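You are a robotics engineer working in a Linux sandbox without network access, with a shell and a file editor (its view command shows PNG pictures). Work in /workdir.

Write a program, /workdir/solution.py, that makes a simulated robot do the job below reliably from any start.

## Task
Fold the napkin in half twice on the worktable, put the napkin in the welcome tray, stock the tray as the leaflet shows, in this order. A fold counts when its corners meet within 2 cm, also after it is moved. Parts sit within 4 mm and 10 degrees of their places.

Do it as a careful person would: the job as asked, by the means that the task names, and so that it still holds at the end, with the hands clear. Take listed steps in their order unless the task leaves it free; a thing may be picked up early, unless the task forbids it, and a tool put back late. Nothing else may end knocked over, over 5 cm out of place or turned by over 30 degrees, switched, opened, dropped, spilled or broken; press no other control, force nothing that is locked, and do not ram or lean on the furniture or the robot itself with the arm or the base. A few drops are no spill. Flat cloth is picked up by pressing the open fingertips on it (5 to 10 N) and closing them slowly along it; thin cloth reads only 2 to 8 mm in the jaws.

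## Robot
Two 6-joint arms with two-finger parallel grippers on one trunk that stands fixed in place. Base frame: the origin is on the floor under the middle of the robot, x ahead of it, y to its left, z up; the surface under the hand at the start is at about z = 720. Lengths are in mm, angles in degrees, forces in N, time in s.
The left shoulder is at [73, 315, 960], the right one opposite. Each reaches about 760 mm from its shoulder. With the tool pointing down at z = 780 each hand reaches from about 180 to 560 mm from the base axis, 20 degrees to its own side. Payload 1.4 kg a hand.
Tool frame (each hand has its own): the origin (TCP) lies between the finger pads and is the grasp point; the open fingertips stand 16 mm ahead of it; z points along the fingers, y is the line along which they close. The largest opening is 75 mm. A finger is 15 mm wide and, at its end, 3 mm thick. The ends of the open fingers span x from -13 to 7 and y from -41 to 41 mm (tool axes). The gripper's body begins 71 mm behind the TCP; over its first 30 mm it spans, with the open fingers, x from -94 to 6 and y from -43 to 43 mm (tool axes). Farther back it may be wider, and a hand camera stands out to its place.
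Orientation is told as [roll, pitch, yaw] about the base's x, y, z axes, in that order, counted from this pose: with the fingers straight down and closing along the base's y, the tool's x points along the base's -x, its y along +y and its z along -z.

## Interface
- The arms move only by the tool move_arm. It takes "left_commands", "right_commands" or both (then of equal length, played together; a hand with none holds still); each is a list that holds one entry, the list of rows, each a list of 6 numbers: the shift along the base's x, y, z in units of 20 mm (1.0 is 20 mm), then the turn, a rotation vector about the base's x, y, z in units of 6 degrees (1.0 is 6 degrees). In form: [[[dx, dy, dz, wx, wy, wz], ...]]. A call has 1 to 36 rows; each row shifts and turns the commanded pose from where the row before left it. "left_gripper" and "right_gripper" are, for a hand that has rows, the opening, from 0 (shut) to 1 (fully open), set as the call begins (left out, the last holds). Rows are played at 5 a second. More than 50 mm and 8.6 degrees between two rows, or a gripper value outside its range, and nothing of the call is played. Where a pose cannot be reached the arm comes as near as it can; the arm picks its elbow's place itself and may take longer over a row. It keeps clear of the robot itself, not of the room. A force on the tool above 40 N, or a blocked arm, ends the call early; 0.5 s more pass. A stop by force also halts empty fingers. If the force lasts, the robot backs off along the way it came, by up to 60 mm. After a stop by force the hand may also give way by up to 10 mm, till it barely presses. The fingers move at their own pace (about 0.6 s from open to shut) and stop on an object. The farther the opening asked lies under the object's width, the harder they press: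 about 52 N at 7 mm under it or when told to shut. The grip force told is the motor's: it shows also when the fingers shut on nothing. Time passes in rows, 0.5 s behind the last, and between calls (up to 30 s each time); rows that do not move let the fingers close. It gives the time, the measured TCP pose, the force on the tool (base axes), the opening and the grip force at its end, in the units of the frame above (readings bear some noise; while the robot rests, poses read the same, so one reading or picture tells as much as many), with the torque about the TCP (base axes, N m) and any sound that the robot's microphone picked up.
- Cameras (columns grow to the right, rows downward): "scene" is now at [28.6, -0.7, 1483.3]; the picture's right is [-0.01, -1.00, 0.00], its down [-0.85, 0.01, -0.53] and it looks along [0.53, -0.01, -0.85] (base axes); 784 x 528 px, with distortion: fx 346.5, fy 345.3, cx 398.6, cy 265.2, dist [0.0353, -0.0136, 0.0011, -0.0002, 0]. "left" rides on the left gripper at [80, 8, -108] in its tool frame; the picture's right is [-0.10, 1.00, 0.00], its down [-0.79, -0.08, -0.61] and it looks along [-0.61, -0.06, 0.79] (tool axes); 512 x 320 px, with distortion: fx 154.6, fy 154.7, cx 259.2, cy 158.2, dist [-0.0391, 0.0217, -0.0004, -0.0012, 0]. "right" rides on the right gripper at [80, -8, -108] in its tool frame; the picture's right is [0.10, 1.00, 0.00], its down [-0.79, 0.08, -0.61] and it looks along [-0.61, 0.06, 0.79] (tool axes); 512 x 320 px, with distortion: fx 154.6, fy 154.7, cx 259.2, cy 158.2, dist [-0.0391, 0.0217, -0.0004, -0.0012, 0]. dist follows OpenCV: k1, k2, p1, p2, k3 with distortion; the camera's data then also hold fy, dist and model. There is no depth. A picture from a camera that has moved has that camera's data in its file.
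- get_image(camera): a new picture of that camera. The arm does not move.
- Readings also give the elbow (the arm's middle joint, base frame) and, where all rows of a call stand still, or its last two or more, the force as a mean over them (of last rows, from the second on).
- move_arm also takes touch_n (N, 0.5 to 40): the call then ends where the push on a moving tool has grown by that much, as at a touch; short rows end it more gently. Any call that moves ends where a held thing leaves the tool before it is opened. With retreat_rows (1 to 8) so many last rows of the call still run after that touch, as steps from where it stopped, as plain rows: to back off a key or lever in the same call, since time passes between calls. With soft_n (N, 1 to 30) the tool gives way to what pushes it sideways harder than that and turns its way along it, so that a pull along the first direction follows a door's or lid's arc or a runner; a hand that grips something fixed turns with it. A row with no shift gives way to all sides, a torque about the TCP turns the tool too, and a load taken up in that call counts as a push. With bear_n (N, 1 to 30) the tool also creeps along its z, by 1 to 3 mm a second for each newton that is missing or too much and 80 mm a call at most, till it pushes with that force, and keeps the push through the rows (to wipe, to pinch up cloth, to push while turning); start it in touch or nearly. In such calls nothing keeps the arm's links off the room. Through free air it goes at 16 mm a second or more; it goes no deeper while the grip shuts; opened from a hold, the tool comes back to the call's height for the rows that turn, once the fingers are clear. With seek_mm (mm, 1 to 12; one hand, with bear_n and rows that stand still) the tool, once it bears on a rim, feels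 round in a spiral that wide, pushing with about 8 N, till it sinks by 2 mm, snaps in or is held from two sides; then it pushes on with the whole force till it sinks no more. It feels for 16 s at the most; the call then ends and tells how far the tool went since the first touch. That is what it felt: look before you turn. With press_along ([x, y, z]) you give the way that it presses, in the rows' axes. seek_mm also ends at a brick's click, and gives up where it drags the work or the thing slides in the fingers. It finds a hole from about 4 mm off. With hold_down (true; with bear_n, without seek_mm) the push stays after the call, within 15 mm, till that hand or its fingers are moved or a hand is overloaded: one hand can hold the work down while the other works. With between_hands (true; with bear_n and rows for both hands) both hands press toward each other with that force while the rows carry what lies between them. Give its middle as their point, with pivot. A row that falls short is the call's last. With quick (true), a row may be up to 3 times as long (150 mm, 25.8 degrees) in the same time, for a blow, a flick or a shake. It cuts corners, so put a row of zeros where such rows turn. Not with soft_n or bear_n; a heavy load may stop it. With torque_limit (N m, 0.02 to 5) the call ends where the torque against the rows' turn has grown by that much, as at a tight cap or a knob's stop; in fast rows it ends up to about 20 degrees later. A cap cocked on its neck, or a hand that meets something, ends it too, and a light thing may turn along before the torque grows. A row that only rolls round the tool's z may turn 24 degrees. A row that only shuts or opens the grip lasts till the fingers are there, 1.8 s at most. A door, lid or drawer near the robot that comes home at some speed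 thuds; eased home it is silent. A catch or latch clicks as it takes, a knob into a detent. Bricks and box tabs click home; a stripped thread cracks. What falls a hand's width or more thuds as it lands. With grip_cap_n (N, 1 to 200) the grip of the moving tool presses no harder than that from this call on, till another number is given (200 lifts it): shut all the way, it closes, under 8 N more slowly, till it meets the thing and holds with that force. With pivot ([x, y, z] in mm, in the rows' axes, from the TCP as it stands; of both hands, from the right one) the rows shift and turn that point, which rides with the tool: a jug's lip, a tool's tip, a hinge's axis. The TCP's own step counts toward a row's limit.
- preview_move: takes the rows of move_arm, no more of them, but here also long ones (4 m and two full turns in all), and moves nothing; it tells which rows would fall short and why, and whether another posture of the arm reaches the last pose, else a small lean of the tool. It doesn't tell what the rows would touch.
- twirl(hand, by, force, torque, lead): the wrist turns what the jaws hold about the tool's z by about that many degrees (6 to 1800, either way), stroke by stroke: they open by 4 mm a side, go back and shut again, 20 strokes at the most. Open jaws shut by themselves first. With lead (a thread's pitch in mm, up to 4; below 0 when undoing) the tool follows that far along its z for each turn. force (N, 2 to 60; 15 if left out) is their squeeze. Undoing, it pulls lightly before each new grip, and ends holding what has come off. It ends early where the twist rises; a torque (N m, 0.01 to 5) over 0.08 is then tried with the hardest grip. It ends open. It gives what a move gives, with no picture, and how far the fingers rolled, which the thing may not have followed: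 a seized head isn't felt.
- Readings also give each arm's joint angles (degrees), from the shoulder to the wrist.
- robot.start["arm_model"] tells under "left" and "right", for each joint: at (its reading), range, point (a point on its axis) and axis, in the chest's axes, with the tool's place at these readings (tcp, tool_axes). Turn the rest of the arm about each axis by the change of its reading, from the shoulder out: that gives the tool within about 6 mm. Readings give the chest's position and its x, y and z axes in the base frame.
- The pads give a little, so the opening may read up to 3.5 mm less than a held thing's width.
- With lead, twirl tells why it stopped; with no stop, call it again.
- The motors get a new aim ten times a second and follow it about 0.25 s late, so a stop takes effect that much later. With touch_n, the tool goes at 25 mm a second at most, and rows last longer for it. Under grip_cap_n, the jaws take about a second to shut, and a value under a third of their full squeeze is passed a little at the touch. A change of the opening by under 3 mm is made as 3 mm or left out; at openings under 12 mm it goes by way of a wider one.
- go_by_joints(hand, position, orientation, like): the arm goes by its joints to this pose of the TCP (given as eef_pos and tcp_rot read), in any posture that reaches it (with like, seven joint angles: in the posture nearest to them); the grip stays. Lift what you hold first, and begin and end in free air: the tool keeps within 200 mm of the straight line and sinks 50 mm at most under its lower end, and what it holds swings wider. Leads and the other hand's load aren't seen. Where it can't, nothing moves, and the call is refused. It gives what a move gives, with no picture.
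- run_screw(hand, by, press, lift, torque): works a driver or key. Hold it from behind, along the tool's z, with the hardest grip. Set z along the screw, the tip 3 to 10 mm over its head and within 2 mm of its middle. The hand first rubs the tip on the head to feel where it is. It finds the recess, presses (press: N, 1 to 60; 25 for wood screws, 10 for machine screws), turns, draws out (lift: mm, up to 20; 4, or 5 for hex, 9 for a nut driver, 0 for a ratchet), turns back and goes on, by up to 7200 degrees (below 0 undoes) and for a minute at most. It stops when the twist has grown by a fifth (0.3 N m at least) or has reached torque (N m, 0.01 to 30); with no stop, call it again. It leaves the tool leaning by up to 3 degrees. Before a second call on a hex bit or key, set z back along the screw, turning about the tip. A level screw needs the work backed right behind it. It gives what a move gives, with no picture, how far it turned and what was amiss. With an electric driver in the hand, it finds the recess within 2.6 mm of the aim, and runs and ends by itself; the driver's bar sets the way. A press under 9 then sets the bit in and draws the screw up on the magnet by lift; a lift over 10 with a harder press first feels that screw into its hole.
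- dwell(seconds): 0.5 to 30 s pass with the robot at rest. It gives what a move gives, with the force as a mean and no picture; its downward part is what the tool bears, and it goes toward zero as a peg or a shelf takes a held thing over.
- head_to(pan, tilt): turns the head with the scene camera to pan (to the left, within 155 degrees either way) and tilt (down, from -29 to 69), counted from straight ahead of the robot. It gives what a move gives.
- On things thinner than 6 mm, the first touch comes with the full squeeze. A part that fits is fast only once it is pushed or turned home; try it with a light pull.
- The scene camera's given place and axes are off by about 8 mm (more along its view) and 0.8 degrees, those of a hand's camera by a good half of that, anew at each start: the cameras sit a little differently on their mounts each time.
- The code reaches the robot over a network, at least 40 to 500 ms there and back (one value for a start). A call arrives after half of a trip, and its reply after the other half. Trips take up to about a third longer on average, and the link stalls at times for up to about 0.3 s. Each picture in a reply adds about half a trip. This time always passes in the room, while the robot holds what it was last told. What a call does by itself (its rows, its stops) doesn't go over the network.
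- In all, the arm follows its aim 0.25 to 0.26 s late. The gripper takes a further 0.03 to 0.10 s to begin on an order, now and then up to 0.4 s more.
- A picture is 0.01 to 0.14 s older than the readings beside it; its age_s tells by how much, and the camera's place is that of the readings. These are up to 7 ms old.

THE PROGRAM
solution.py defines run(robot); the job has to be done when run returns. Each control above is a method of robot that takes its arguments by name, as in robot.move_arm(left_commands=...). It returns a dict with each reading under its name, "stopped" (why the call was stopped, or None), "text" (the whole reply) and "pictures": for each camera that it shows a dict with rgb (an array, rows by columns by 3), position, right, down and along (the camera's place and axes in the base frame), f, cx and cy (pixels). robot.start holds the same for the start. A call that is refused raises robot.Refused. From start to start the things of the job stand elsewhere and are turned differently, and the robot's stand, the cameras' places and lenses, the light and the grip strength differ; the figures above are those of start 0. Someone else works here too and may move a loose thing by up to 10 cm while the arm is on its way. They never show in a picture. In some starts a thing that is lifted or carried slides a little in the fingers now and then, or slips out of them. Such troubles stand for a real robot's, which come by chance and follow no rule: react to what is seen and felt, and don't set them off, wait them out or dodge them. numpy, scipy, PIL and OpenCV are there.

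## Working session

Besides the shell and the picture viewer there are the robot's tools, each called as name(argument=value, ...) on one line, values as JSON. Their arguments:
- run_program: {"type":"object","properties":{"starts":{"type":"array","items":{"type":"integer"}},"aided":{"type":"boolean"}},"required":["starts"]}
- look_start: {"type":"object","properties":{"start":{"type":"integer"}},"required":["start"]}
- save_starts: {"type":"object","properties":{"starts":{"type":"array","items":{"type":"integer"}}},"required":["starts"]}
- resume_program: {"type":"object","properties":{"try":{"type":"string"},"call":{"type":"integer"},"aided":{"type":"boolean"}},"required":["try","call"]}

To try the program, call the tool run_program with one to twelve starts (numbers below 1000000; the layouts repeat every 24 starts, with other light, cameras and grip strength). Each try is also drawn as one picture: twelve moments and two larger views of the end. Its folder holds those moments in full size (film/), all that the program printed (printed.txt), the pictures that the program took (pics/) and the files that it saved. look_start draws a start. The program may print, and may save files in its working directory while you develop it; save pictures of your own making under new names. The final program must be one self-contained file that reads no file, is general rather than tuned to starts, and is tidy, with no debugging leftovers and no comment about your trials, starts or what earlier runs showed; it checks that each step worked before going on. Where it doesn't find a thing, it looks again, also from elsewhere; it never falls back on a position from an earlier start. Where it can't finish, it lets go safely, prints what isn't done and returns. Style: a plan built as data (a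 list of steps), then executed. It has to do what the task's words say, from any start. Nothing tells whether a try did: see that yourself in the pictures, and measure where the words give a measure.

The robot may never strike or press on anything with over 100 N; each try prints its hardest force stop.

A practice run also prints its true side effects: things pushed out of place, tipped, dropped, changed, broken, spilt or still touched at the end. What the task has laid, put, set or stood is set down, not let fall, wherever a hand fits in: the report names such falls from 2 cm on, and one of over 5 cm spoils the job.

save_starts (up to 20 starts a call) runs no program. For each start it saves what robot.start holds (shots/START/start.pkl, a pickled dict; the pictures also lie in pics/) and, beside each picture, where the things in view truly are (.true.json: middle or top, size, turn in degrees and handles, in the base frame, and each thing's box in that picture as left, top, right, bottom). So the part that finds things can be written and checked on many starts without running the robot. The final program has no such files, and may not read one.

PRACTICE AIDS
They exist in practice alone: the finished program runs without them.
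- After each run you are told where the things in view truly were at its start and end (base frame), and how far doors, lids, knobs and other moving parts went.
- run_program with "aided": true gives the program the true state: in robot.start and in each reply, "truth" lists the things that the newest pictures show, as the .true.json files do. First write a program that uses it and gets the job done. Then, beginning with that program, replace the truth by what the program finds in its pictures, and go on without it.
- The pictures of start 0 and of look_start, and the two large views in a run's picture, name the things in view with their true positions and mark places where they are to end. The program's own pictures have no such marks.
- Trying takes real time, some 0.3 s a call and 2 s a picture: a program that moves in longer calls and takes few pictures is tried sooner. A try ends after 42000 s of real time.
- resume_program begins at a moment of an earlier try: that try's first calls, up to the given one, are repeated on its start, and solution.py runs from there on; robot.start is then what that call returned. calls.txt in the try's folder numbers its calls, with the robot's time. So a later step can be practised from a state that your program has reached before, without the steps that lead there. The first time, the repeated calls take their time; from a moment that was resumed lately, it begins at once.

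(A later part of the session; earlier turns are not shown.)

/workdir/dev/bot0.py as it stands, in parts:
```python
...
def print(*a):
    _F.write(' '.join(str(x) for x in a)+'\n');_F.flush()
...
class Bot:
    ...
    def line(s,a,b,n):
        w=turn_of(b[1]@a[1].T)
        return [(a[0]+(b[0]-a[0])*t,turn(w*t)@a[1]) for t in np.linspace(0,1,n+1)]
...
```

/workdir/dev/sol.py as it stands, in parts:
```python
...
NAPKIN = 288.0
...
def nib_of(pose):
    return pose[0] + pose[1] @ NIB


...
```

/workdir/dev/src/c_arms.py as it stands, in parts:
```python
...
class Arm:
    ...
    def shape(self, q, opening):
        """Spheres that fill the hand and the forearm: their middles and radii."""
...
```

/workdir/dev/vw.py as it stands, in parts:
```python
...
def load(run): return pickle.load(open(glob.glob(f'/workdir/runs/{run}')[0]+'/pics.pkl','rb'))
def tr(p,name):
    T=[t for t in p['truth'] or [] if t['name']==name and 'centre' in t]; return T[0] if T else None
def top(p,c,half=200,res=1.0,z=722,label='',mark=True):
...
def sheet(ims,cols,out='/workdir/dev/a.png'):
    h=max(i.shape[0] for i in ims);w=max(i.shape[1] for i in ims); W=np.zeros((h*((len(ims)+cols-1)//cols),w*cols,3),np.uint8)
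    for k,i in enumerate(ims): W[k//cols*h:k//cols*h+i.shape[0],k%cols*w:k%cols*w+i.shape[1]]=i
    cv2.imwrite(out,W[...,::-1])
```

run_program(starts=[192,193,195,196,197,202,206,207,208,210,214,215], aided=true)

```text
start 192: the program ran to its end; ended at 728 s after 311 calls; force stops 0; side effects: none; picture: runs/040_start192/film.png
truly, at the start (base frame, mm): napkin middle [457.0, 40.0, 742.0], its own corners [[462.0, 38.0, 720.0], [503.0, -40.0, 725.0], [401.0, 6.0, 721.0], [464.0, 132.0, 721.0]], 20% lying open; worktable top [660.0, -5.0, 720.0], turned -90.0 degrees; welcome tray top [536.0, -276.0, 726.0], turned 166.0 degrees; welcome tray middle [521.0, -337.0, 734.0], turned 166.0 degrees; schnapps flask middle [333.0, 363.0, 790.0], turned -149.0 degrees; cranberry jam jar middle [661.0, 262.0, 740.0], turned -86.0 degrees; apricot jam jar middle [267.0, 301.0, 740.0], turned 87.0 degrees; little honey jar middle [602.0, 360.0, 753.0], turned -122.0 degrees; pewter cup middle [539.0, 404.0, 751.0], turned 52.0 degrees; pewter cup middle [424.0, 365.0, 751.0], turned -92.0 degrees; souvenir cow bell middle [422.0, 285.0, 757.0], turned -92.0 degrees; wooden heart middle [410.0, 481.0, 730.0], turned 179.0 degrees; pantry board middle [463.0, 324.0, 724.0], turned -92.0 degrees
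truly, at the end (base frame, mm): napkin middle [434.0, 37.0, 722.0], its own corners [[284.0, -108.0, 724.0], [301.0, 187.0, 725.0], [575.0, 184.0, 721.0], [574.0, -94.0, 721.0]], 93% lying open; worktable top [660.0, -5.0, 720.0], turned -90.0 degrees; welcome tray top [536.0, -276.0, 726.0], turned 166.0 degrees; welcome tray middle [521.0, -337.0, 734.0], turned 166.0 degrees; schnapps flask middle [333.0, 363.0, 790.0], turned -149.0 degrees; cranberry jam jar middle [661.0, 262.0, 740.0], turned -86.0 degrees; apricot jam jar middle [267.0, 301.0, 740.0], turned 87.0 degrees; little honey jar middle [602.0, 360.0, 753.0], turned -122.0 degrees; souvenir cow bell middle [422.0, 285.0, 757.0], turned -92.0 degrees; wooden heart middle [410.0, 481.0, 730.0], turned 179.0 degrees; pantry board middle [463.0, 324.0, 724.0], turned -92.0 degrees; welcome tray leaflet middle [821.0, -29.0, 853.0], turned -92.0 degrees

start 193: the program ran to its end; ended at 1290 s after 1115 calls; force stops 0; side effects: none; picture: runs/040_start193/film.png
truly, at the start (base frame, mm): napkin middle [457.0, -60.0, 742.0], its own corners [[462.0, -62.0, 720.0], [503.0, -140.0, 725.0], [401.0, -94.0, 721.0], [464.0, 32.0, 721.0]], 20% lying open; worktable top [660.0, -105.0, 720.0], turned -90.0 degrees; welcome tray top [431.0, -384.0, 726.0], turned -90.0 degrees; welcome tray middle [494.0, -384.0, 734.0], turned -90.0 degrees; schnapps flask middle [609.0, 392.0, 740.0], turned 180.0 degrees; cranberry jam jar middle [654.0, 196.0, 740.0], turned 95.0 degrees; apricot jam jar middle [322.0, 159.0, 753.0], turned 1.0 degrees; little honey jar middle [534.0, 312.0, 753.0], turned -153.0 degrees; pewter cup middle [360.0, 285.0, 751.0], turned 122.0 degrees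; pewter cup middle [420.0, 270.0, 751.0], turned -90.0 degrees; souvenir cow bell middle [420.0, 190.0, 757.0], turned -90.0 degrees; wooden heart middle [369.0, 155.0, 759.0], turned 92.0 degrees; pantry board middle [460.0, 230.0, 724.0], turned -90.0 degrees
truly, at the end (base frame, mm): napkin middle [453.0, -85.0, 730.0], its own corners [[564.0, 21.0, 721.0], [316.0, -129.0, 721.0], [320.0, -140.0, 721.0], [555.0, 6.0, 725.0]], 35% lying open; worktable top [660.0, -105.0, 720.0], turned -90.0 degrees; welcome tray middle [494.0, -384.0, 734.0], turned -90.0 degrees; schnapps flask middle [609.0, 392.0, 740.0], turned 180.0 degrees; cranberry jam jar middle [654.0, 196.0, 740.0], turned 95.0 degrees; apricot jam jar middle [322.0, 159.0, 753.0], turned 1.0 degrees; little honey jar middle [534.0, 312.0, 753.0], turned -153.0 degrees; pewter cup middle [360.0, 285.0, 751.0], turned 122.0 degrees; pewter cup middle [420.0, 270.0, 751.0], turned -90.0 degrees; souvenir cow bell middle [420.0, 190.0, 757.0], turned -90.0 degrees; wooden heart middle [369.0, 155.0, 759.0], turned 92.0 degrees; welcome tray leaflet middle [822.0, -39.0, 853.0], turned -95.0 degrees; pantry board middle [460.0, 230.0, 724.0], turned -90.0 degrees

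start 195: the program ran to its end; ended at 1064 s after 391 calls; force stops 0; side effects: none; picture: runs/040_start195/film.png
truly, at the start (base frame, mm): napkin middle [457.0, 40.0, 742.0], its own corners [[462.0, 38.0, 720.0], [503.0, -40.0, 725.0], [401.0, 6.0, 721.0], [464.0, 132.0, 721.0]], 20% lying open; worktable top [660.0, -5.0, 720.0], turned -90.0 degrees; welcome tray top [536.0, -342.0, 726.0], turned 124.0 degrees; welcome tray middle [484.0, -378.0, 734.0], turned 124.0 degrees; schnapps flask middle [494.0, 492.0, 740.0], turned -1.0 degrees; cranberry jam jar middle [652.0, 255.0, 740.0], turned 93.0 degrees; apricot jam jar middle [351.0, 200.0, 740.0], turned 1.0 degrees; little honey jar middle [495.0, 290.0, 753.0], turned -90.0 degrees; pewter cup middle [495.0, 370.0, 751.0], turned -90.0 degrees; pewter cup middle [367.0, 412.0, 751.0], turned 123.0 degrees; souvenir cow bell middle [420.0, 290.0, 757.0], turned -90.0 degrees; wooden heart middle [280.0, 363.0, 730.0], turned 129.0 degrees; pantry board middle [460.0, 330.0, 724.0], turned -90.0 degrees
truly, at the end (base frame, mm): napkin middle [464.0, 19.0, 724.0], its own corners [[561.0, -108.0, 733.0], [592.0, 146.0, 742.0], [328.0, 167.0, 724.0], [327.0, -123.0, 721.0]], 81% lying open; worktable top [660.0, -5.0, 720.0], turned -90.0 degrees; welcome tray top [536.0, -342.0, 726.0], turned 124.0 degrees; welcome tray middle [484.0, -378.0, 734.0], turned 124.0 degrees; schnapps flask middle [494.0, 492.0, 740.0], turned -1.0 degrees; cranberry jam jar middle [652.0, 255.0, 740.0], turned 93.0 degrees; apricot jam jar middle [370.0, 203.0, 740.0], turned -2.0 degrees; little honey jar middle [495.0, 290.0, 753.0], turned -90.0 degrees; pewter cup middle [495.0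, 370.0, 751.0], turned -90.0 degrees; pewter cup middle [367.0, 412.0, 751.0], turned 123.0 degrees; souvenir cow bell middle [420.0, 290.0, 757.0], turned -90.0 degrees; wooden heart middle [280.0, 363.0, 730.0], turned 129.0 degrees; pantry board middle [460.0, 330.0, 724.0], turned -90.0 degrees; welcome tray leaflet middle [783.0, 50.0, 853.0], turned -88.0 degrees

start 196: the program ran to its end; ended at 897 s after 383 calls; force stops 1, the hardest at 40 N; side effects: none; picture: runs/040_start196/film.png
truly, at the start (base frame, mm): napkin middle [507.0, -60.0, 742.0], its own corners [[512.0, -62.0, 720.0], [553.0, -140.0, 725.0], [451.0, -94.0, 721.0], [514.0, 32.0, 721.0]], 20% lying open; worktable top [710.0, -105.0, 720.0], turned -90.0 degrees; welcome tray top [546.0, -400.0, 726.0], turned 156.0 degrees; welcome tray middle [520.0, -457.0, 734.0], turned 156.0 degrees; schnapps flask middle [651.0, 252.0, 790.0], turned -50.0 degrees; cranberry jam jar middle [388.0, 215.0, 753.0], turned 89.0 degrees; apricot jam jar middle [316.0, 316.0, 740.0], turned -93.0 degrees; little honey jar middle [545.0, 190.0, 753.0], turned -90.0 degrees; pewter cup middle [560.0, 358.0, 736.0], turned -4.0 degrees; pewter cup middle [647.0, 361.0, 736.0], turned 178.0 degrees; souvenir cow bell middle [470.0, 190.0, 757.0], turned -90.0 degrees; wooden heart middle [434.0, 311.0, 759.0], turned -64.0 degrees; pantry board middle [510.0, 230.0, 724.0], turned -90.0 degrees
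truly, at the end (base frame, mm): napkin middle [528.0, -396.0, 738.0], its own corners [[468.0, -461.0, 727.0], [481.0, -484.0, 727.0], [450.0, -298.0, 750.0], [452.0, -313.0, 749.0]], 26% lying open; worktable top [710.0, -105.0, 720.0], turned -90.0 degrees; welcome tray top [546.0, -400.0, 726.0], turned 156.0 degrees; welcome tray middle [520.0, -457.0, 734.0], turned 156.0 degrees; schnapps flask middle [658.0, 256.0, 790.0], turned -50.0 degrees; cranberry jam jar middle [395.0, 215.0, 753.0], turned 90.0 degrees; apricot jam jar middle [316.0, 316.0, 740.0], turned -93.0 degrees; little honey jar middle [552.0, 192.0, 753.0], turned -89.0 degrees; pewter cup middle [560.0, 358.0, 736.0], turned -4.0 degrees; pewter cup middle [647.0, 361.0, 736.0], turned 178.0 degrees; souvenir cow bell middle [477.0, 192.0, 757.0], turned -89.0 degrees; wooden heart middle [439.0, 313.0, 759.0], turned -65.0 degrees

start 197: the program ran to its end; ended at 970 s after 378 calls; force stops 0; side effects: none; picture: runs/040_start197/film.png
truly, at the start (base frame, mm): napkin middle [457.0, 40.0, 742.0], its own corners [[462.0, 38.0, 720.0], [503.0, -40.0, 725.0], [401.0, 6.0, 721.0], [464.0, 132.0, 721.0]], 20% lying open; worktable top [660.0, -5.0, 720.0], turned -90.0 degrees; welcome tray top [485.0, -279.0, 726.0], turned 180.0 degrees; welcome tray middle [485.0, -342.0, 734.0], turned 180.0 degrees; schnapps flask middle [541.0, 495.0, 740.0], turned 1.0 degrees; cranberry jam jar middle [592.0, 264.0, 753.0], turned -176.0 degrees; apricot jam jar middle [258.0, 251.0, 739.0], turned 107.0 degrees; little honey jar middle [644.0, 383.0, 740.0], turned -89.0 degrees; pewter cup middle [487.0, 371.0, 751.0], turned -88.0 degrees; pewter cup middle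 [398.0, 463.0, 736.0], turned -8.0 degrees; souvenir cow bell middle [415.0, 288.0, 757.0], turned -88.0 degrees; wooden heart middle [311.0, 468.0, 730.0], turned 8.0 degrees; pantry board middle [454.0, 329.0, 724.0], turned -88.0 degrees
truly, at the end (base frame, mm): napkin middle [435.0, 9.0, 723.0], its own corners [[293.0, 150.0, 727.0], [308.0, -135.0, 733.0], [581.0, -120.0, 740.0], [561.0, 136.0, 723.0]], 86% lying open; worktable top [660.0, -5.0, 720.0], turned -90.0 degrees; welcome tray top [485.0, -279.0, 726.0], turned 180.0 degrees; welcome tray middle [485.0, -342.0, 734.0], turned 180.0 degrees; schnapps flask middle [541.0, 495.0, 740.0], turned 1.0 degrees; cranberry jam jar middle [592.0, 264.0, 753.0], turned -176.0 degrees; apricot jam jar middle [258.0, 251.0, 739.0], turned 110.0 degrees; little honey jar middle [644.0, 383.0, 740.0], turned -89.0 degrees; pewter cup middle [487.0, 371.0, 751.0], turned -88.0 degrees; pewter cup middle [398.0, 463.0, 736.0], turned -8.0 degrees; souvenir cow bell middle [415.0, 288.0, 757.0], turned -88.0 degrees; wooden heart middle [311.0, 468.0, 730.0], turned 8.0 degrees; welcome tray leaflet middle [721.0, -66.0, 853.0], turned -89.0 degrees; pantry board middle [454.0, 329.0, 724.0], turned -88.0 degrees

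start 202: the program ran to its end; ended at 1028 s after 413 calls; force stops 0; side effects: none; picture: runs/040_start202/film.png
truly, at the start (base frame, mm): napkin middle [507.0, -10.0, 742.0], its own corners [[512.0, -12.0, 720.0], [553.0, -90.0, 725.0], [451.0, -44.0, 721.0], [514.0, 82.0, 721.0]], 20% lying open; worktable top [710.0, -55.0, 720.0], turned -90.0 degrees; welcome tray top [593.0, -430.0, 726.0], turned 83.0 degrees; welcome tray middle [530.0, -422.0, 734.0], turned 83.0 degrees; schnapps flask middle [624.0, 436.0, 740.0], turned 179.0 degrees; cranberry jam jar middle [652.0, 237.0, 753.0], turned -150.0 degrees; apricot jam jar middle [380.0, 210.0, 753.0], turned -137.0 degrees; little honey jar middle [545.0, 240.0, 753.0], turned -90.0 degrees; pewter cup middle [712.0, 300.0, 736.0], turned -105.0 degrees; pewter cup middle [471.0, 343.0, 751.0], turned 57.0 degrees; souvenir cow bell middle [314.0, 311.0, 736.0], turned -90.0 degrees; wooden heart middle [353.0, 429.0, 730.0], turned -170.0 degrees; pantry board middle [510.0, 280.0, 724.0], turned -90.0 degrees
truly, at the end (base frame, mm): napkin middle [484.0, -27.0, 727.0], its own corners [[374.0, -134.0, 721.0], [615.0, -4.0, 729.0], [619.0, 1.0, 748.0], [393.0, -128.0, 731.0]], 40% lying open; worktable top [710.0, -55.0, 720.0], turned -90.0 degrees; welcome tray top [593.0, -430.0, 726.0], turned 83.0 degrees; welcome tray middle [530.0, -422.0, 734.0], turned 83.0 degrees; schnapps flask middle [624.0, 436.0, 740.0], turned 179.0 degrees; cranberry jam jar middle [652.0, 237.0, 753.0], turned -150.0 degrees; apricot jam jar middle [372.0, 225.0, 753.0], turned -132.0 degrees; little honey jar middle [545.0, 240.0, 753.0], turned -90.0 degrees; pewter cup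 middle [712.0, 300.0, 736.0], turned -105.0 degrees; pewter cup middle [471.0, 343.0, 751.0], turned 57.0 degrees; souvenir cow bell middle [314.0, 311.0, 736.0], turned -90.0 degrees; wooden heart middle [353.0, 429.0, 730.0], turned -170.0 degrees; pantry board middle [510.0, 280.0, 724.0], turned -90.0 degrees; welcome tray leaflet middle [798.0, -53.0, 853.0], turned -92.0 degrees

start 206: the program ran to its end; ended at 935 s after 335 calls; force stops 0; side effects: none; picture: runs/040_start206/film.png
truly, at the start (base frame, mm): napkin middle [407.0, 90.0, 742.0], its own corners [[412.0, 88.0, 720.0], [453.0, 10.0, 725.0], [351.0, 56.0, 721.0], [414.0, 182.0, 721.0]], 20% lying open; worktable top [610.0, 45.0, 720.0], turned -90.0 degrees; welcome tray top [616.0, -349.0, 726.0], turned 78.0 degrees; welcome tray middle [554.0, -336.0, 734.0], turned 78.0 degrees; schnapps flask middle [561.0, 532.0, 740.0], turned -4.0 degrees; cranberry jam jar middle [539.0, 293.0, 753.0], turned -7.0 degrees; apricot jam jar middle [273.0, 306.0, 753.0], turned 5.0 degrees; little honey jar middle [439.0, 336.0, 753.0], turned -92.0 degrees; pewter cup middle [518.0, 502.0, 736.0], turned 0.0 degrees; pewter cup middle [367.0, 419.0, 751.0], turned -92.0 degrees; souvenir cow bell middle [265.0, 375.0, 757.0], turned -2.0 degrees; wooden heart middle [297.0, 422.0, 759.0], turned -92.0 degrees; pantry board middle [405.0, 378.0, 724.0], turned -92.0 degrees
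truly, at the end (base frame, mm): napkin middle [404.0, 16.0, 724.0], its own corners [[562.0, 55.0, 723.0], [557.0, 31.0, 721.0], [324.0, -121.0, 735.0], [317.0, -112.0, 721.0]], 48% lying open; worktable top [610.0, 45.0, 720.0], turned -90.0 degrees; welcome tray top [616.0, -349.0, 726.0], turned 78.0 degrees; welcome tray middle [554.0, -336.0, 734.0], turned 78.0 degrees; schnapps flask middle [561.0, 532.0, 740.0], turned -4.0 degrees; cranberry jam jar middle [539.0, 293.0, 753.0], turned -7.0 degrees; apricot jam jar middle [273.0, 306.0, 753.0], turned 5.0 degrees; little honey jar middle [439.0, 336.0, 753.0], turned -92.0 degrees; pewter cup middle [518.0, 502.0, 736.0], turned 0.0 degrees; pewter cup middle [367.0, 419.0, 751.0], turned -92.0 degrees; souvenir cow bell middle [265.0, 375.0, 757.0], turned -2.0 degrees; wooden heart middle [297.0, 422.0, 759.0], turned -92.0 degrees; pantry board middle [405.0, 378.0, 724.0], turned -92.0 degrees

start 207: the program ran to its end; ended at 1014 s after 404 calls; force stops 0; side effects: none; picture: runs/040_start207/film.png
truly, at the start (base frame, mm): napkin middle [507.0, -60.0, 742.0], its own corners [[512.0, -62.0, 720.0], [553.0, -140.0, 725.0], [451.0, -94.0, 721.0], [514.0, 32.0, 721.0]], 20% lying open; worktable top [710.0, -105.0, 720.0], turned -90.0 degrees; welcome tray top [545.0, -476.0, 726.0], turned -4.0 degrees; welcome tray middle [549.0, -413.0, 734.0], turned -4.0 degrees; schnapps flask middle [635.0, 318.0, 790.0], turned -113.0 degrees; cranberry jam jar middle [474.0, 312.0, 753.0], turned -102.0 degrees; apricot jam jar middle [382.0, 152.0, 753.0], turned -159.0 degrees; little honey jar middle [563.0, 196.0, 753.0], turned -88.0 degrees; pewter cup middle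 [379.0, 249.0, 751.0], turned -171.0 degrees; pewter cup middle [551.0, 310.0, 751.0], turned 51.0 degrees; souvenir cow bell middle [488.0, 194.0, 757.0], turned -88.0 degrees; wooden heart middle [405.0, 305.0, 759.0], turned -119.0 degrees; pantry board middle [526.0, 235.0, 724.0], turned -88.0 degrees
truly, at the end (base frame, mm): napkin middle [505.0, -92.0, 724.0], its own corners [[347.0, -99.0, 721.0], [352.0, -105.0, 728.0], [613.0, 33.0, 721.0], [602.0, 25.0, 722.0]], 49% lying open; worktable top [710.0, -105.0, 720.0], turned -90.0 degrees; welcome tray top [545.0, -476.0, 726.0], turned -4.0 degrees; welcome tray middle [549.0, -413.0, 734.0], turned -4.0 degrees; schnapps flask middle [635.0, 318.0, 790.0], turned -113.0 degrees; cranberry jam jar middle [474.0, 312.0, 753.0], turned -102.0 degrees; apricot jam jar middle [382.0, 152.0, 753.0], turned -159.0 degrees; little honey jar middle [563.0, 196.0, 753.0], turned -88.0 degrees; pewter cup middle [379.0, 249.0, 751.0], turned -171.0 degrees; pewter cup middle [551.0, 310.0, 751.0], turned 51.0 degrees; souvenir cow bell middle [488.0, 194.0, 757.0], turned -88.0 degrees; wooden heart middle [405.0, 305.0, 759.0], turned -119.0 degrees

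start 208: the program ran to its end; ended at 1814 s after 1331 calls; force stops 0; side effects: none; picture: runs/040_start208/film.png
truly, at the start (base frame, mm): napkin middle [407.0, 40.0, 742.0], its own corners [[412.0, 38.0, 720.0], [453.0, -40.0, 725.0], [351.0, 6.0, 721.0], [414.0, 132.0, 721.0]], 20% lying open; worktable top [610.0, -5.0, 720.0], turned -90.0 degrees; welcome tray top [545.0, -390.0, 726.0], turned 104.0 degrees; welcome tray middle [483.0, -405.0, 734.0], turned 104.0 degrees; schnapps flask middle [539.0, 496.0, 740.0], turned 2.0 degrees; cranberry jam jar middle [551.0, 266.0, 753.0], turned 166.0 degrees; apricot jam jar middle [261.0, 265.0, 753.0], turned -21.0 degrees; little honey jar middle [445.0, 290.0, 753.0], turned -90.0 degrees; pewter cup middle [278.0, 411.0, 751.0], turned 143.0 degrees; pewter cup middle [370.0, 370.0, 751.0], turned -90.0 degrees; souvenir cow bell middle [370.0, 290.0, 757.0], turned -90.0 degrees; wooden heart middle [267.0, 329.0, 759.0], turned -140.0 degrees; pantry board middle [410.0, 330.0, 724.0], turned -90.0 degrees; welcome tray leaflet middle [719.0, 55.0, 853.0], turned -87.0 degrees
truly, at the end (base frame, mm): napkin middle [388.0, 36.0, 723.0], its own corners [[227.0, 47.0, 730.0], [484.0, -91.0, 723.0], [484.0, -94.0, 721.0], [253.0, 60.0, 731.0]], 49% lying open; worktable top [610.0, -5.0, 720.0], turned -90.0 degrees; welcome tray top [545.0, -390.0, 726.0], turned 104.0 degrees; welcome tray middle [483.0, -405.0, 734.0], turned 104.0 degrees; schnapps flask middle [539.0, 496.0, 740.0], turned 2.0 degrees; cranberry jam jar middle [551.0, 266.0, 753.0], turned 166.0 degrees; apricot jam jar middle [261.0, 265.0, 753.0], turned -21.0 degrees; pewter cup middle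 [278.0, 411.0, 751.0], turned 143.0 degrees; pewter cup middle [370.0, 370.0, 751.0], turned -90.0 degrees; souvenir cow bell middle [370.0, 290.0, 757.0], turned -90.0 degrees; welcome tray leaflet middle [719.0, 55.0, 853.0], turned -87.0 degrees; pantry board middle [410.0, 330.0, 724.0], turned -90.0 degrees

start 210: the program ran to its end; ended at 912 s after 579 calls; force stops 0; side effects: none; picture: runs/040_start210/film.png
truly, at the start (base frame, mm): napkin middle [457.0, 40.0, 742.0], its own corners [[462.0, 38.0, 720.0], [503.0, -40.0, 725.0], [401.0, 6.0, 721.0], [464.0, 132.0, 721.0]], 20% lying open; worktable top [660.0, -5.0, 720.0], turned -90.0 degrees; welcome tray top [477.0, -402.0, 726.0], turned 14.0 degrees; welcome tray middle [462.0, -341.0, 734.0], turned 14.0 degrees; schnapps flask middle [398.0, 492.0, 740.0], turned 4.0 degrees; cranberry jam jar middle [559.0, 401.0, 753.0], turned 155.0 degrees; apricot jam jar middle [326.0, 255.0, 753.0], turned -78.0 degrees; little honey jar middle [495.0, 294.0, 753.0], turned -88.0 degrees; pewter cup middle [492.0, 374.0, 751.0], turned -88.0 degrees; pewter cup middle [601.0, 328.0, 751.0], turned -132.0 degrees; souvenir cow bell middle [420.0, 291.0, 757.0], turned -88.0 degrees; wooden heart middle [339.0, 343.0, 759.0], turned 8.0 degrees; pantry board middle [458.0, 332.0, 724.0], turned -88.0 degrees
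truly, at the end (base frame, mm): napkin middle [482.0, -401.0, 734.0], its own corners [[385.0, -357.0, 727.0], [388.0, -348.0, 735.0], [414.0, -443.0, 731.0], [425.0, -492.0, 735.0]], 29% lying open; worktable top [660.0, -5.0, 720.0], turned -90.0 degrees; welcome tray top [477.0, -402.0, 726.0], turned 14.0 degrees; welcome tray middle [462.0, -341.0, 734.0], turned 14.0 degrees; schnapps flask middle [398.0, 492.0, 740.0], turned 4.0 degrees; cranberry jam jar middle [559.0, 401.0, 753.0], turned 155.0 degrees; apricot jam jar middle [326.0, 255.0, 753.0], turned -78.0 degrees; little honey jar middle [495.0, 294.0, 753.0], turned -88.0 degrees; pewter cup middle [492.0, 374.0, 751.0], turned -88.0 degrees; pewter cup middle [601.0, 328.0, 751.0], turned -132.0 degrees; souvenir cow bell middle [420.0, 291.0, 757.0], turned -88.0 degrees; wooden heart middle [339.0, 343.0, 759.0], turned 8.0 degrees

start 214: the program ran to its end; ended at 756 s after 281 calls; force stops 0; side effects: none; picture: runs/040_start214/film.png
truly, at the start (base frame, mm): napkin middle [507.0, -10.0, 742.0], its own corners [[512.0, -12.0, 720.0], [553.0, -90.0, 725.0], [451.0, -44.0, 721.0], [514.0, 82.0, 721.0]], 20% lying open; worktable top [710.0, -55.0, 720.0], turned -90.0 degrees; welcome tray top [488.0, -397.0, 726.0], turned -100.0 degrees; welcome tray middle [550.0, -408.0, 734.0], turned -100.0 degrees; schnapps flask middle [611.0, 434.0, 740.0], turned 1.0 degrees; cranberry jam jar middle [620.0, 240.0, 753.0], turned -90.0 degrees; apricot jam jar middle [388.0, 218.0, 753.0], turned -89.0 degrees; little honey jar middle [313.0, 330.0, 739.0], turned -91.0 degrees; pewter cup middle [545.0, 320.0, 751.0], turned -90.0 degrees; pewter cup middle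 [473.0, 347.0, 751.0], turned 90.0 degrees; souvenir cow bell middle [470.0, 240.0, 757.0], turned -90.0 degrees; wooden heart middle [412.0, 352.0, 759.0], turned 38.0 degrees; pantry board middle [510.0, 280.0, 724.0], turned -90.0 degrees
truly, at the end (base frame, mm): napkin middle [461.0, 32.0, 723.0], its own corners [[329.0, 130.0, 740.0], [329.0, -109.0, 721.0], [600.0, -113.0, 727.0], [570.0, 149.0, 721.0]], 88% lying open; worktable top [710.0, -55.0, 720.0], turned -90.0 degrees; welcome tray top [488.0, -397.0, 726.0], turned -100.0 degrees; welcome tray middle [550.0, -408.0, 734.0], turned -100.0 degrees; schnapps flask middle [611.0, 434.0, 740.0], turned 1.0 degrees; cranberry jam jar middle [620.0, 240.0, 753.0], turned -90.0 degrees; apricot jam jar middle [388.0, 218.0, 753.0], turned -89.0 degrees; little honey jar middle [313.0, 330.0, 739.0], turned -91.0 degrees; souvenir cow bell middle [470.0, 240.0, 757.0], turned -90.0 degrees; wooden heart middle [412.0, 352.0, 759.0], turned 38.0 degrees; pantry board middle [510.0, 280.0, 724.0], turned -90.0 degrees

start 215: the program ran to its end; ended at 920 s after 379 calls; force stops 0; side effects: none; picture: runs/040_start215/film.png
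truly, at the start (base frame, mm): napkin middle [457.0, -10.0, 742.0], its own corners [[462.0, -12.0, 720.0], [503.0, -90.0, 725.0], [401.0, -44.0, 721.0], [464.0, 82.0, 721.0]], 20% lying open; worktable top [660.0, -55.0, 720.0], turned -90.0 degrees; welcome tray top [659.0, -459.0, 726.0], turned 76.0 degrees; welcome tray middle [598.0, -443.0, 734.0], turned 76.0 degrees; schnapps flask middle [585.0, 361.0, 790.0], turned 56.0 degrees; cranberry jam jar middle [659.0, 256.0, 740.0], turned 86.0 degrees; apricot jam jar middle [326.0, 237.0, 753.0], turned -28.0 degrees; little honey jar middle [495.0, 240.0, 753.0], turned -90.0 degrees; pewter cup middle [495.0, 320.0, 751.0], turned -90.0 degrees; pewter cup middle [398.0, 348.0, 751.0], turned -89.0 degrees; souvenir cow bell middle [458.0, 421.0, 736.0], turned -5.0 degrees; wooden heart middle [340.0, 342.0, 759.0], turned 108.0 degrees; pantry board middle [460.0, 280.0, 724.0], turned -90.0 degrees
truly, at the end (base frame, mm): napkin middle [437.0, -5.0, 723.0], its own corners [[341.0, 128.0, 725.0], [342.0, 120.0, 724.0], [601.0, -16.0, 721.0], [572.0, -8.0, 722.0]], 50% lying open; worktable top [660.0, -55.0, 720.0], turned -90.0 degrees; welcome tray top [659.0, -459.0, 726.0], turned 76.0 degrees; welcome tray middle [598.0, -443.0, 734.0], turned 76.0 degrees; schnapps flask middle [585.0, 361.0, 790.0], turned 56.0 degrees; cranberry jam jar middle [659.0, 256.0, 740.0], turned 86.0 degrees; apricot jam jar middle [326.0, 237.0, 753.0], turned -28.0 degrees; little honey jar middle [495.0, 240.0, 753.0], turned -90.0 degrees; pewter cup middle [495.0, 320.0, 751.0], turned -90.0 degrees; pewter cup middle [398.0, 348.0, 751.0], turned -89.0 degrees; souvenir cow bell middle [458.0, 421.0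, 736.0], turned -5.0 degrees; wooden heart middle [340.0, 342.0, 759.0], turned 108.0 degrees
```

```bash
cd /workdir/runs; cat > ../dev/sm2.py <<'E'
import sys,glob,re
for d in sorted(glob.glob(f'/workdir/runs/{sys.argv[1]}_*')):
    o=d.split('start')[-1]+':'; last=''
    for l in open(d+'/log.txt'):
        l=re.sub(r'^\[[^]]*\] ','',l.strip())
        if l.startswith('CYCLE'): t=' ||'
        elif l.startswith('SEE spread'): t=' '+l.split()[3][1:]
        elif l.startswith('SEE fold'): t=' F'+l[8]+str([int(x) for x in re.findall(r'true \S+ \[([^]]*)\]',l)[0].split(',')]).replace(' ','')
        elif l.startswith('SEE tray'): t=' TRAY'+l[9:l.index(']')+1].replace(' ','')
        elif l.startswith('TROUBLE'): t=' !'+l[8:].split('[')[0][:34]
        elif l.startswith('stopped'): t=' STOP'
        else: continue
        if t!=last or not t.startswith(' !'): o+=t
        last=t
    o=re.sub(r'(( \|\|[^|]*?){1})\1{2,}',r'\1 xN',o); print(o[:int(sys.argv[2]) if len(sys.argv)>2 else 420])
E
python ../dev/sm2.py 040; tail -qn1 040_*/log.txt | cut -c1-24 | tr '\n' ' '
```

```text
192: || .2 .66 .91 F1[282,290,10,3,288,284] F2[6,20,36,50,41,46] || .25 .26 .29 !the napkin is not in the fingers  .32 .42 .59 !the napkin is not in the fingers  .6 .88 .85
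193: || .2 .36 .52 .88 .95 F1[293,285,13,17,298,280] !the napkin is not in the fingers  || .35 !a hand fell short of its way  || !a hand fell short of its way  xN
195: || .19 .6 .86 .87 !the napkin is not in the fingers  .81 .82 .49 .64 .83 || .9 .87 !stopped in row 7 (right hand): the .86 .89 .54 .68 .82 .86 !the napkin is not in the fingers  .83
196: || .2 !the napkin is not in the fingers  .3 .57 .72 !the fingers jammed on the table  .73 !the napkin is not in the fingers  .69 .75 .38 !stopped in row 4 (right hand): the .17 || .16 .23 !stopped in row 5 (right hand): the .26 .3 .4 .9 F1[9,11,286,284,281,289] F2[19,34,19,42,32,45] TRAY[26,15,190,150,166,175]
197: || .2 .57 .72 .88 .91 F1[16,14,282,286,298,270] F2[13,21,34,40,37,31] TRAY[22,42,39,10,49,13] || .38 .43 .44 .46 .45 .48 .76 .88 .87 !a hand fell short of its way 
202: || .2 .64 !the napkin is not in the fingers  .6 .71 !stopped in row 15 (left hand): the .18 .37 !the hands cannot hold the napkin t .22 .35 .65 || .81 .59 .7 .56 .41 .77 .88 .84 .91 F1[291,278,18,22,298,271] !the napkin is not in the fingers 
206: || .2 !the napkin is not in the fingers  .2 .6 .76 .86 !the napkin is not in the fingers  .88 !the napkin is not in the fingers  .27 .66 .63 || .61 .5 .71 .84 .9 .93 F1[25,18,279,297,296,279]
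207: || .2 .67 !the napkin is not in the fingers  .33 .67 .64 .37 .79 .85 .86 || .72 .9 .87 !stopped in row 5 (left hand): the  .82 .82 .4 .73 .87 .93 F1[10,14,295,284,297,282] !there is no room to fold the napki
208: || .2 .58 .92 F1[292,278,4,29,293,276] || .49 !a hand fell short of its way  || !a hand fell short of its way  xN
210: || .2 .58 .64 !the napkin is not in the fingers  .65 .76 .85 .82 !a hand fell short of its way  .82 .9 !a hand fell short of its way  || !a hand fell short of its way  xN || .9 .92 F1[290,287,12,10,294,284] F2[6,20,13,17,13,20] TRAY[12,50,99,141,91,149]
214: || .2 .62 .93 F1[293,295,4,10,293,294] !there is no room to fold the napki || .48 .46 !stopped in row 5 (right hand): the .46 .46 .43 .84 !a hand fell short of its way  .3 .44 .89
215: || .2 !the napkin is not in the fingers  .18 .53 .75 .81 .88 .9 .91 F1[293,290,11,12,299,284] !a hand fell short of its way  || .39 !the hands cannot hold the napkin t .19 .43 !a hand fell short of its way  .85 .89 .88 .92 F1[8,30,293,268,297,263]
[310 726s 2426r]   grip  [1115 1290s 2400r] TROUB [390 1062s 3193r]   grip  [120.7 -40.9  23. ]] [378 970s 3184r] TROUBLE [413 1028s 3463r] TROUBL [335 935s 2781r] SEE fol [404 1014s 3186r] TROUBL [1331 1814s 2401r] TROUB  [-72.4 -74.6   9. ]] [280 754s 2441r]   grip  [379 920s 2932r] SEE fol 
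```

```bash
cd /workdir/dev; cat > t35.py <<'E'
from vw import *
import os
ims=[]; S=int(os.environ.get('S',150))
for r in sys.argv[2:]:
  for p in load(r):
    if p.get('what') not in sys.argv[1].split(',') and p['tag']+str(p.get('stage')) not in sys.argv[1].split(','): continue
    v=p['view']; t=tr(p,'napkin')
    if v.rgb.shape[0]>400:
        c=np.array(t['centre']); H=int(os.environ.get('H',190)); im=top(p,c,H,1.0)
        for pose in p.get('poses',[]):
            n=nib_of(pose); f=lambda k:(int(c[1]+H-k[1]),int(c[0]+H-k[0])); cv2.line(im,f(n-25*pose[1][:,1]),f(n+25*pose[1][:,1]),(0,255,0),3)
        lab=f"{r[-3:]} {p['n']} "+(f"{p['cloth'].area/NAPKIN**2:.2f}" if 'cloth' in p else '')
    else: im=cv2.resize(v.rgb[50:270,146:366],(380,380),interpolation=cv2.INTER_CUBIC); lab=f"{r[-3:]} {p['n']}"
    im=cv2.resize(im,(S,S),interpolation=cv2.INTER_AREA); cv2.putText(im,lab,(2,11),0,.4,(0,60,0),1); ims.append(im)
sheet(ims,int(os.environ.get('C',9)))
E
python t35.py spread 040_start195 040_start207 040_start215
```

```text
(no output)
```

View /workdir/dev/a.png

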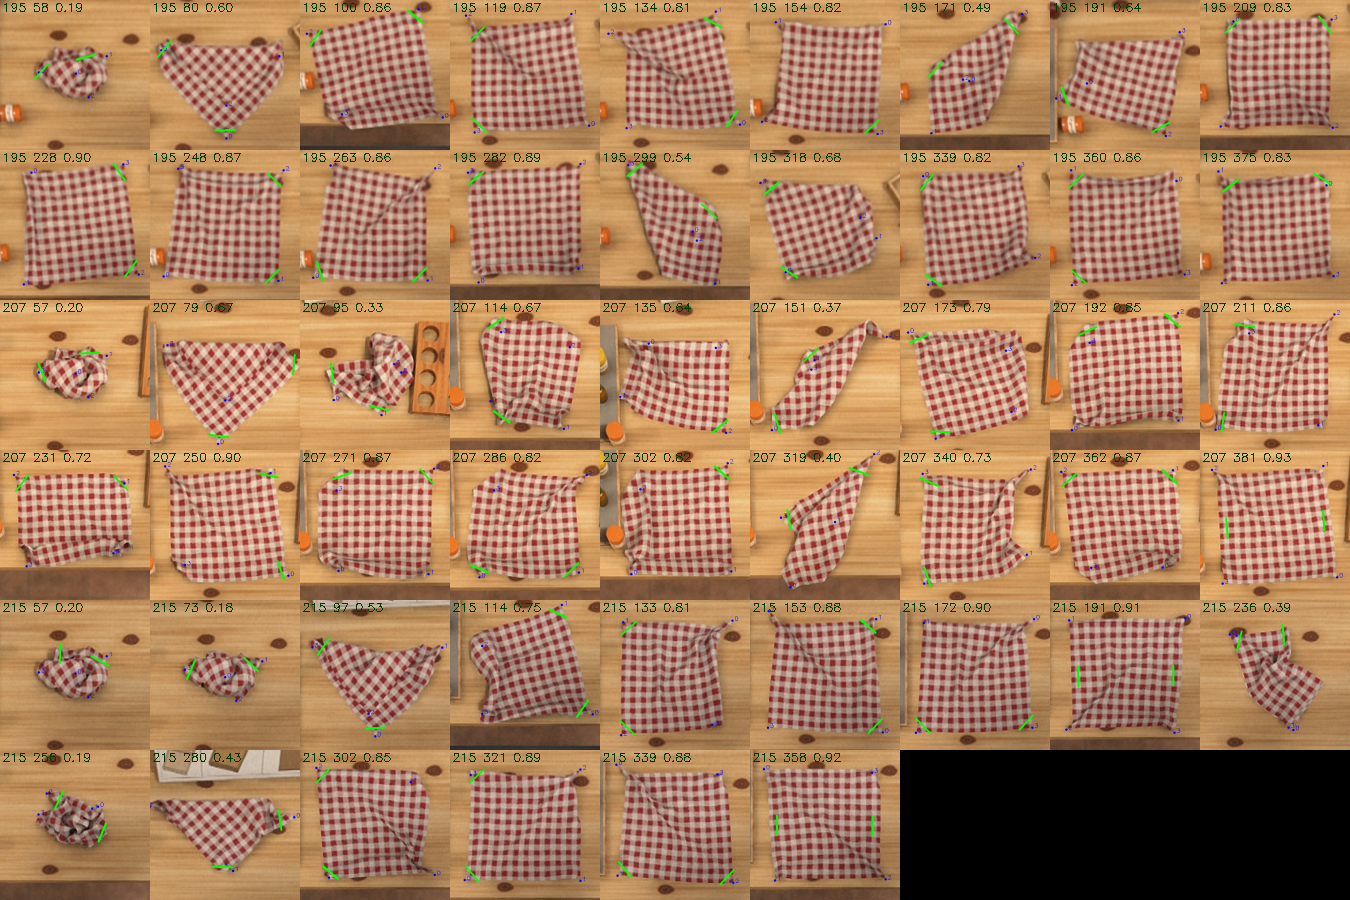

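```bash
cd /workdir/runs; for d in 040_*; do grep -B3 "^.*TROUBLE the napkin is not" $d/log.txt | grep -h "shut\|pressed" | tail -2| cut -c1-190; done | sed 's/\[[0-9]* [0-9]*s [0-9]*r\]//; s/  */ /g' | head -12; grep -h "  stopped\|   !" 040_*/log.txt | sed 's/^[^]]*\]//; s/[0-9][0-9.]*/N/g' | sort | uniq -c | sort -rn | cut -c1-200 | head
```

```text
 shut l open 2.4 off [-5. -3.8 -0.6] F [ 3.9 -0.3 9. ] r open 0.0 off [-5.8 1.9 0. ] F [ 3.4 -0.7 10.6]
 shut l open 2.6 off [-9.1 -8.8 -5.6] F [-2. 0.6 10.7] r open 0.0 off [-1.9 0.4 -0.1] F [-4. -3.5 14.3]
 shut r open 1.9 off [ 4.5 8.1 58. ] F [-0.5 -0.7 -2.1] l open 0.0 off [-1.7 0.8 8.7] F [0.6 0. 1.6]
 shut l open 0.0 off [-0.2 1.2 -2.1] F [-2. 2.4 10.9] r open 2.1 off [ 3.2 7.3 -0.1] F [-0.7 -1.2 8.9]
 shut l open 0.0 off [-2.5 -0.2 -2.5] F [ 0.4 0.4 12.3] r open 3.1 off [ 3.8 4.6 -3.3] F [2.8 3.4 8.9]
 shut l open 1.6 off [-7.2 -6.6 -2.7] F [ 0.5 0.2 12.4] r open 1.0 off [-1.7 -0.6 -1.2] F [-3.3 -2.1 13.1]
 shut l open 0.0 off [ 1.6 2. -8.8] F [-1.7 2.1 8.7] r open 2.2 off [-0.2 1.9 1.4] F [-3.2 -1.8 15.4]
 shut l open 1.9 off [-3.1 -5.4 -4.6] F [ 0.2 1.2 10.8] r open 0.0 off [-3. -1.3 -3.2] F [2.6 1. 6.9]
 shut l open 1.5 off [ 3.2 -5.2 57.7] F [-0.5 0.2 -2.8] r open 0.0 off [-3.1 -0.1 18.3] F [ 6.4 2. -2. ]
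 shut l open 1.8 off [ 2.3 -0.6 -2.9] F [-1.7 1.9 9.3] r open 0.2 off [-1.3 3.3 1. ] F [3.1 2.9 7.3]
 shut l open 2.5 off [ -0.6 -10.4 5.9] F [-1.5 -0.2 10.1] r open 1.6 off [-1.4 -1.8 0.2] F [-2.5 -0.9 18.3]
 shut l open 1.8 off [ 3.3 -3.8 0.1] F [-3. 1. 11.7] r open 2.7 off [-4.7 -0.3 -1.8] F [-2.4 1. 12.9]
   2235     ! left hand out of reach, approached as far as the arm can: row N (row N: the arm would meet the other arm; short by N mm and N degrees)
   1498     ! right hand out of reach, approached as far as the arm can: row N (row N: the arm would meet the other arm; short by N mm and N degrees)
      4     stopped stopped in row N (right hand): the held thing left the tool; the commanded pose is now the measured one
      4     ! stopped in row N (right hand): the held thing left the tool; the commanded pose is now the measured one
      4     ! left hand out of reach, approached as far as the arm can: row N (row N: the arm can't take that pose from this posture; short by N mm and N degrees)
      2     stopped stopped in row N (left hand): the held thing left the tool; the commanded pose is now the measured one
      2     ! stopped in row N (left hand): the held thing left the tool; the commanded pose is now the measured one
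      2     ! right hand out of reach, approached as far as the arm can: row N (row N: the arm can't take that pose from this posture; short by N mm and N degrees)
      1     stopped stopped in row N (right hand): the force on the tool passed its limit at N N (the readings are from after the stop); the commanded pose is now the measured one
      1     ! right hand out of reach, approached as far as the arm can: row N (row N: the arm is stretched; short by N mm and N degrees)
```

```bash
cd /workdir/dev; S=220 C=6 H=170 python t35.py fold1,htent2,hang2,fold2,hang3,tray 040_start196 040_start197 040_start210 040_start192; cd ../runs; for s in 196 197 210 192; do echo $s $(grep -h "CYCLE\|HANG\|SEE fold\|NOTE ('" 040_start$s/log.txt | grep -B1 -A6 "snap', " | sed 's/^[^]]*\]//; s/sides//; s/area//; s/[,:'"'"']//g; s/  */ /g; s/np.float64//g' | head -8 | tr '\n' ';'); done
```

```text
196 CYCLE {snap 1 blift 0 side -1 edge -1 along 30 shift 24 wide 10}; NOTE (snap [(2.2) (-1.5)]); HANG 1 [22 61 285 281 282 289] [24. 9. 35. 69.]; SEE fold1 0.47 [133. 288. 144. 283.] true 0.49 [9 11 286 284 281 289] [ 9. 2. 15. 8.]; HANG 2 [32 16 36 30 45 29] [22. 1. 2. 12.]; SEE fold2 0.26 [158. 153. 128. 147.] true 0.28 [19 34 19 42 32 45] [1. 1. 1. 1.]; NOTE (edge 1); HANG 3 [34 28 132 112 119 131] [1. 1. 1. 3.];
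197 CYCLE {snap 0 blift 0 side -1 edge 1 along 72 shift 12 wide 0}; NOTE (snap [(-0.3) (0.6)]); HANG 1 [33 29 282 282 300 266] [24. 32. 25. 21.]; SEE fold1 0.49 [137. 288. 145. 288.] true 0.5 [16 14 282 286 298 270] [ 1. 2. 12. 11.]; HANG 2 [27 35 53 25 54 28] [33. 60. 49. 44.]; SEE fold2 0.24 [160. 148. 113. 145.] true 0.26 [13 21 34 40 37 31] [1. 5. 1. 2.]; NOTE (edge 2); HANG 3 [26 31 37 22 39 21] [22. 47. 46. 35.];
210 CYCLE {snap 0 blift 0 side -1 edge 1 along 30 shift 12 wide 0}; NOTE (snap [(-0.1) (-4.3)]); HANG 1 [281 287 15 12 290 279] [24. 24. 19. 27.]; SEE fold1 0.49 [288. 146. 288. 139.] true 0.49 [290 287 12 10 294 284] [ 8. 3. 5. 16.]; HANG 2 [35 49 22 19 43 46] [ 6. 10. 11. 21.]; SEE fold2 0.24 [144. 147. 139. 139.] true 0.26 [6 20 13 17 13 20] [1. 6. 8. 2.]; NOTE (edge 2); HANG 3 [32 17 135 128 135 131] [12. 16. 5. 1.];
192 CYCLE {snap 1 blift 14 side -1 edge -1 along 30 shift 24 wide 10}; NOTE (snap [(-3.3) (1.2)]); HANG 1 [280 283 36 3 282 282] [23. 24. 15. 21.]; SEE fold1 0.48 [135. 285. 142. 290.] true 0.49 [282 290 10 3 288 284] [1. 7. 1. 1.]; HANG 2 [23 8 36 29 26 41] [22. 29. 1. 1.]; SEE fold2 0.25 [146. 143. 141. 149.] true 0.27 [6 20 36 50 41 46] [6. 9. 1. 1.]; CYCLE {snap 1 blift 14 side 1 edge 1 along 30 shift 12 wide 0};
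```

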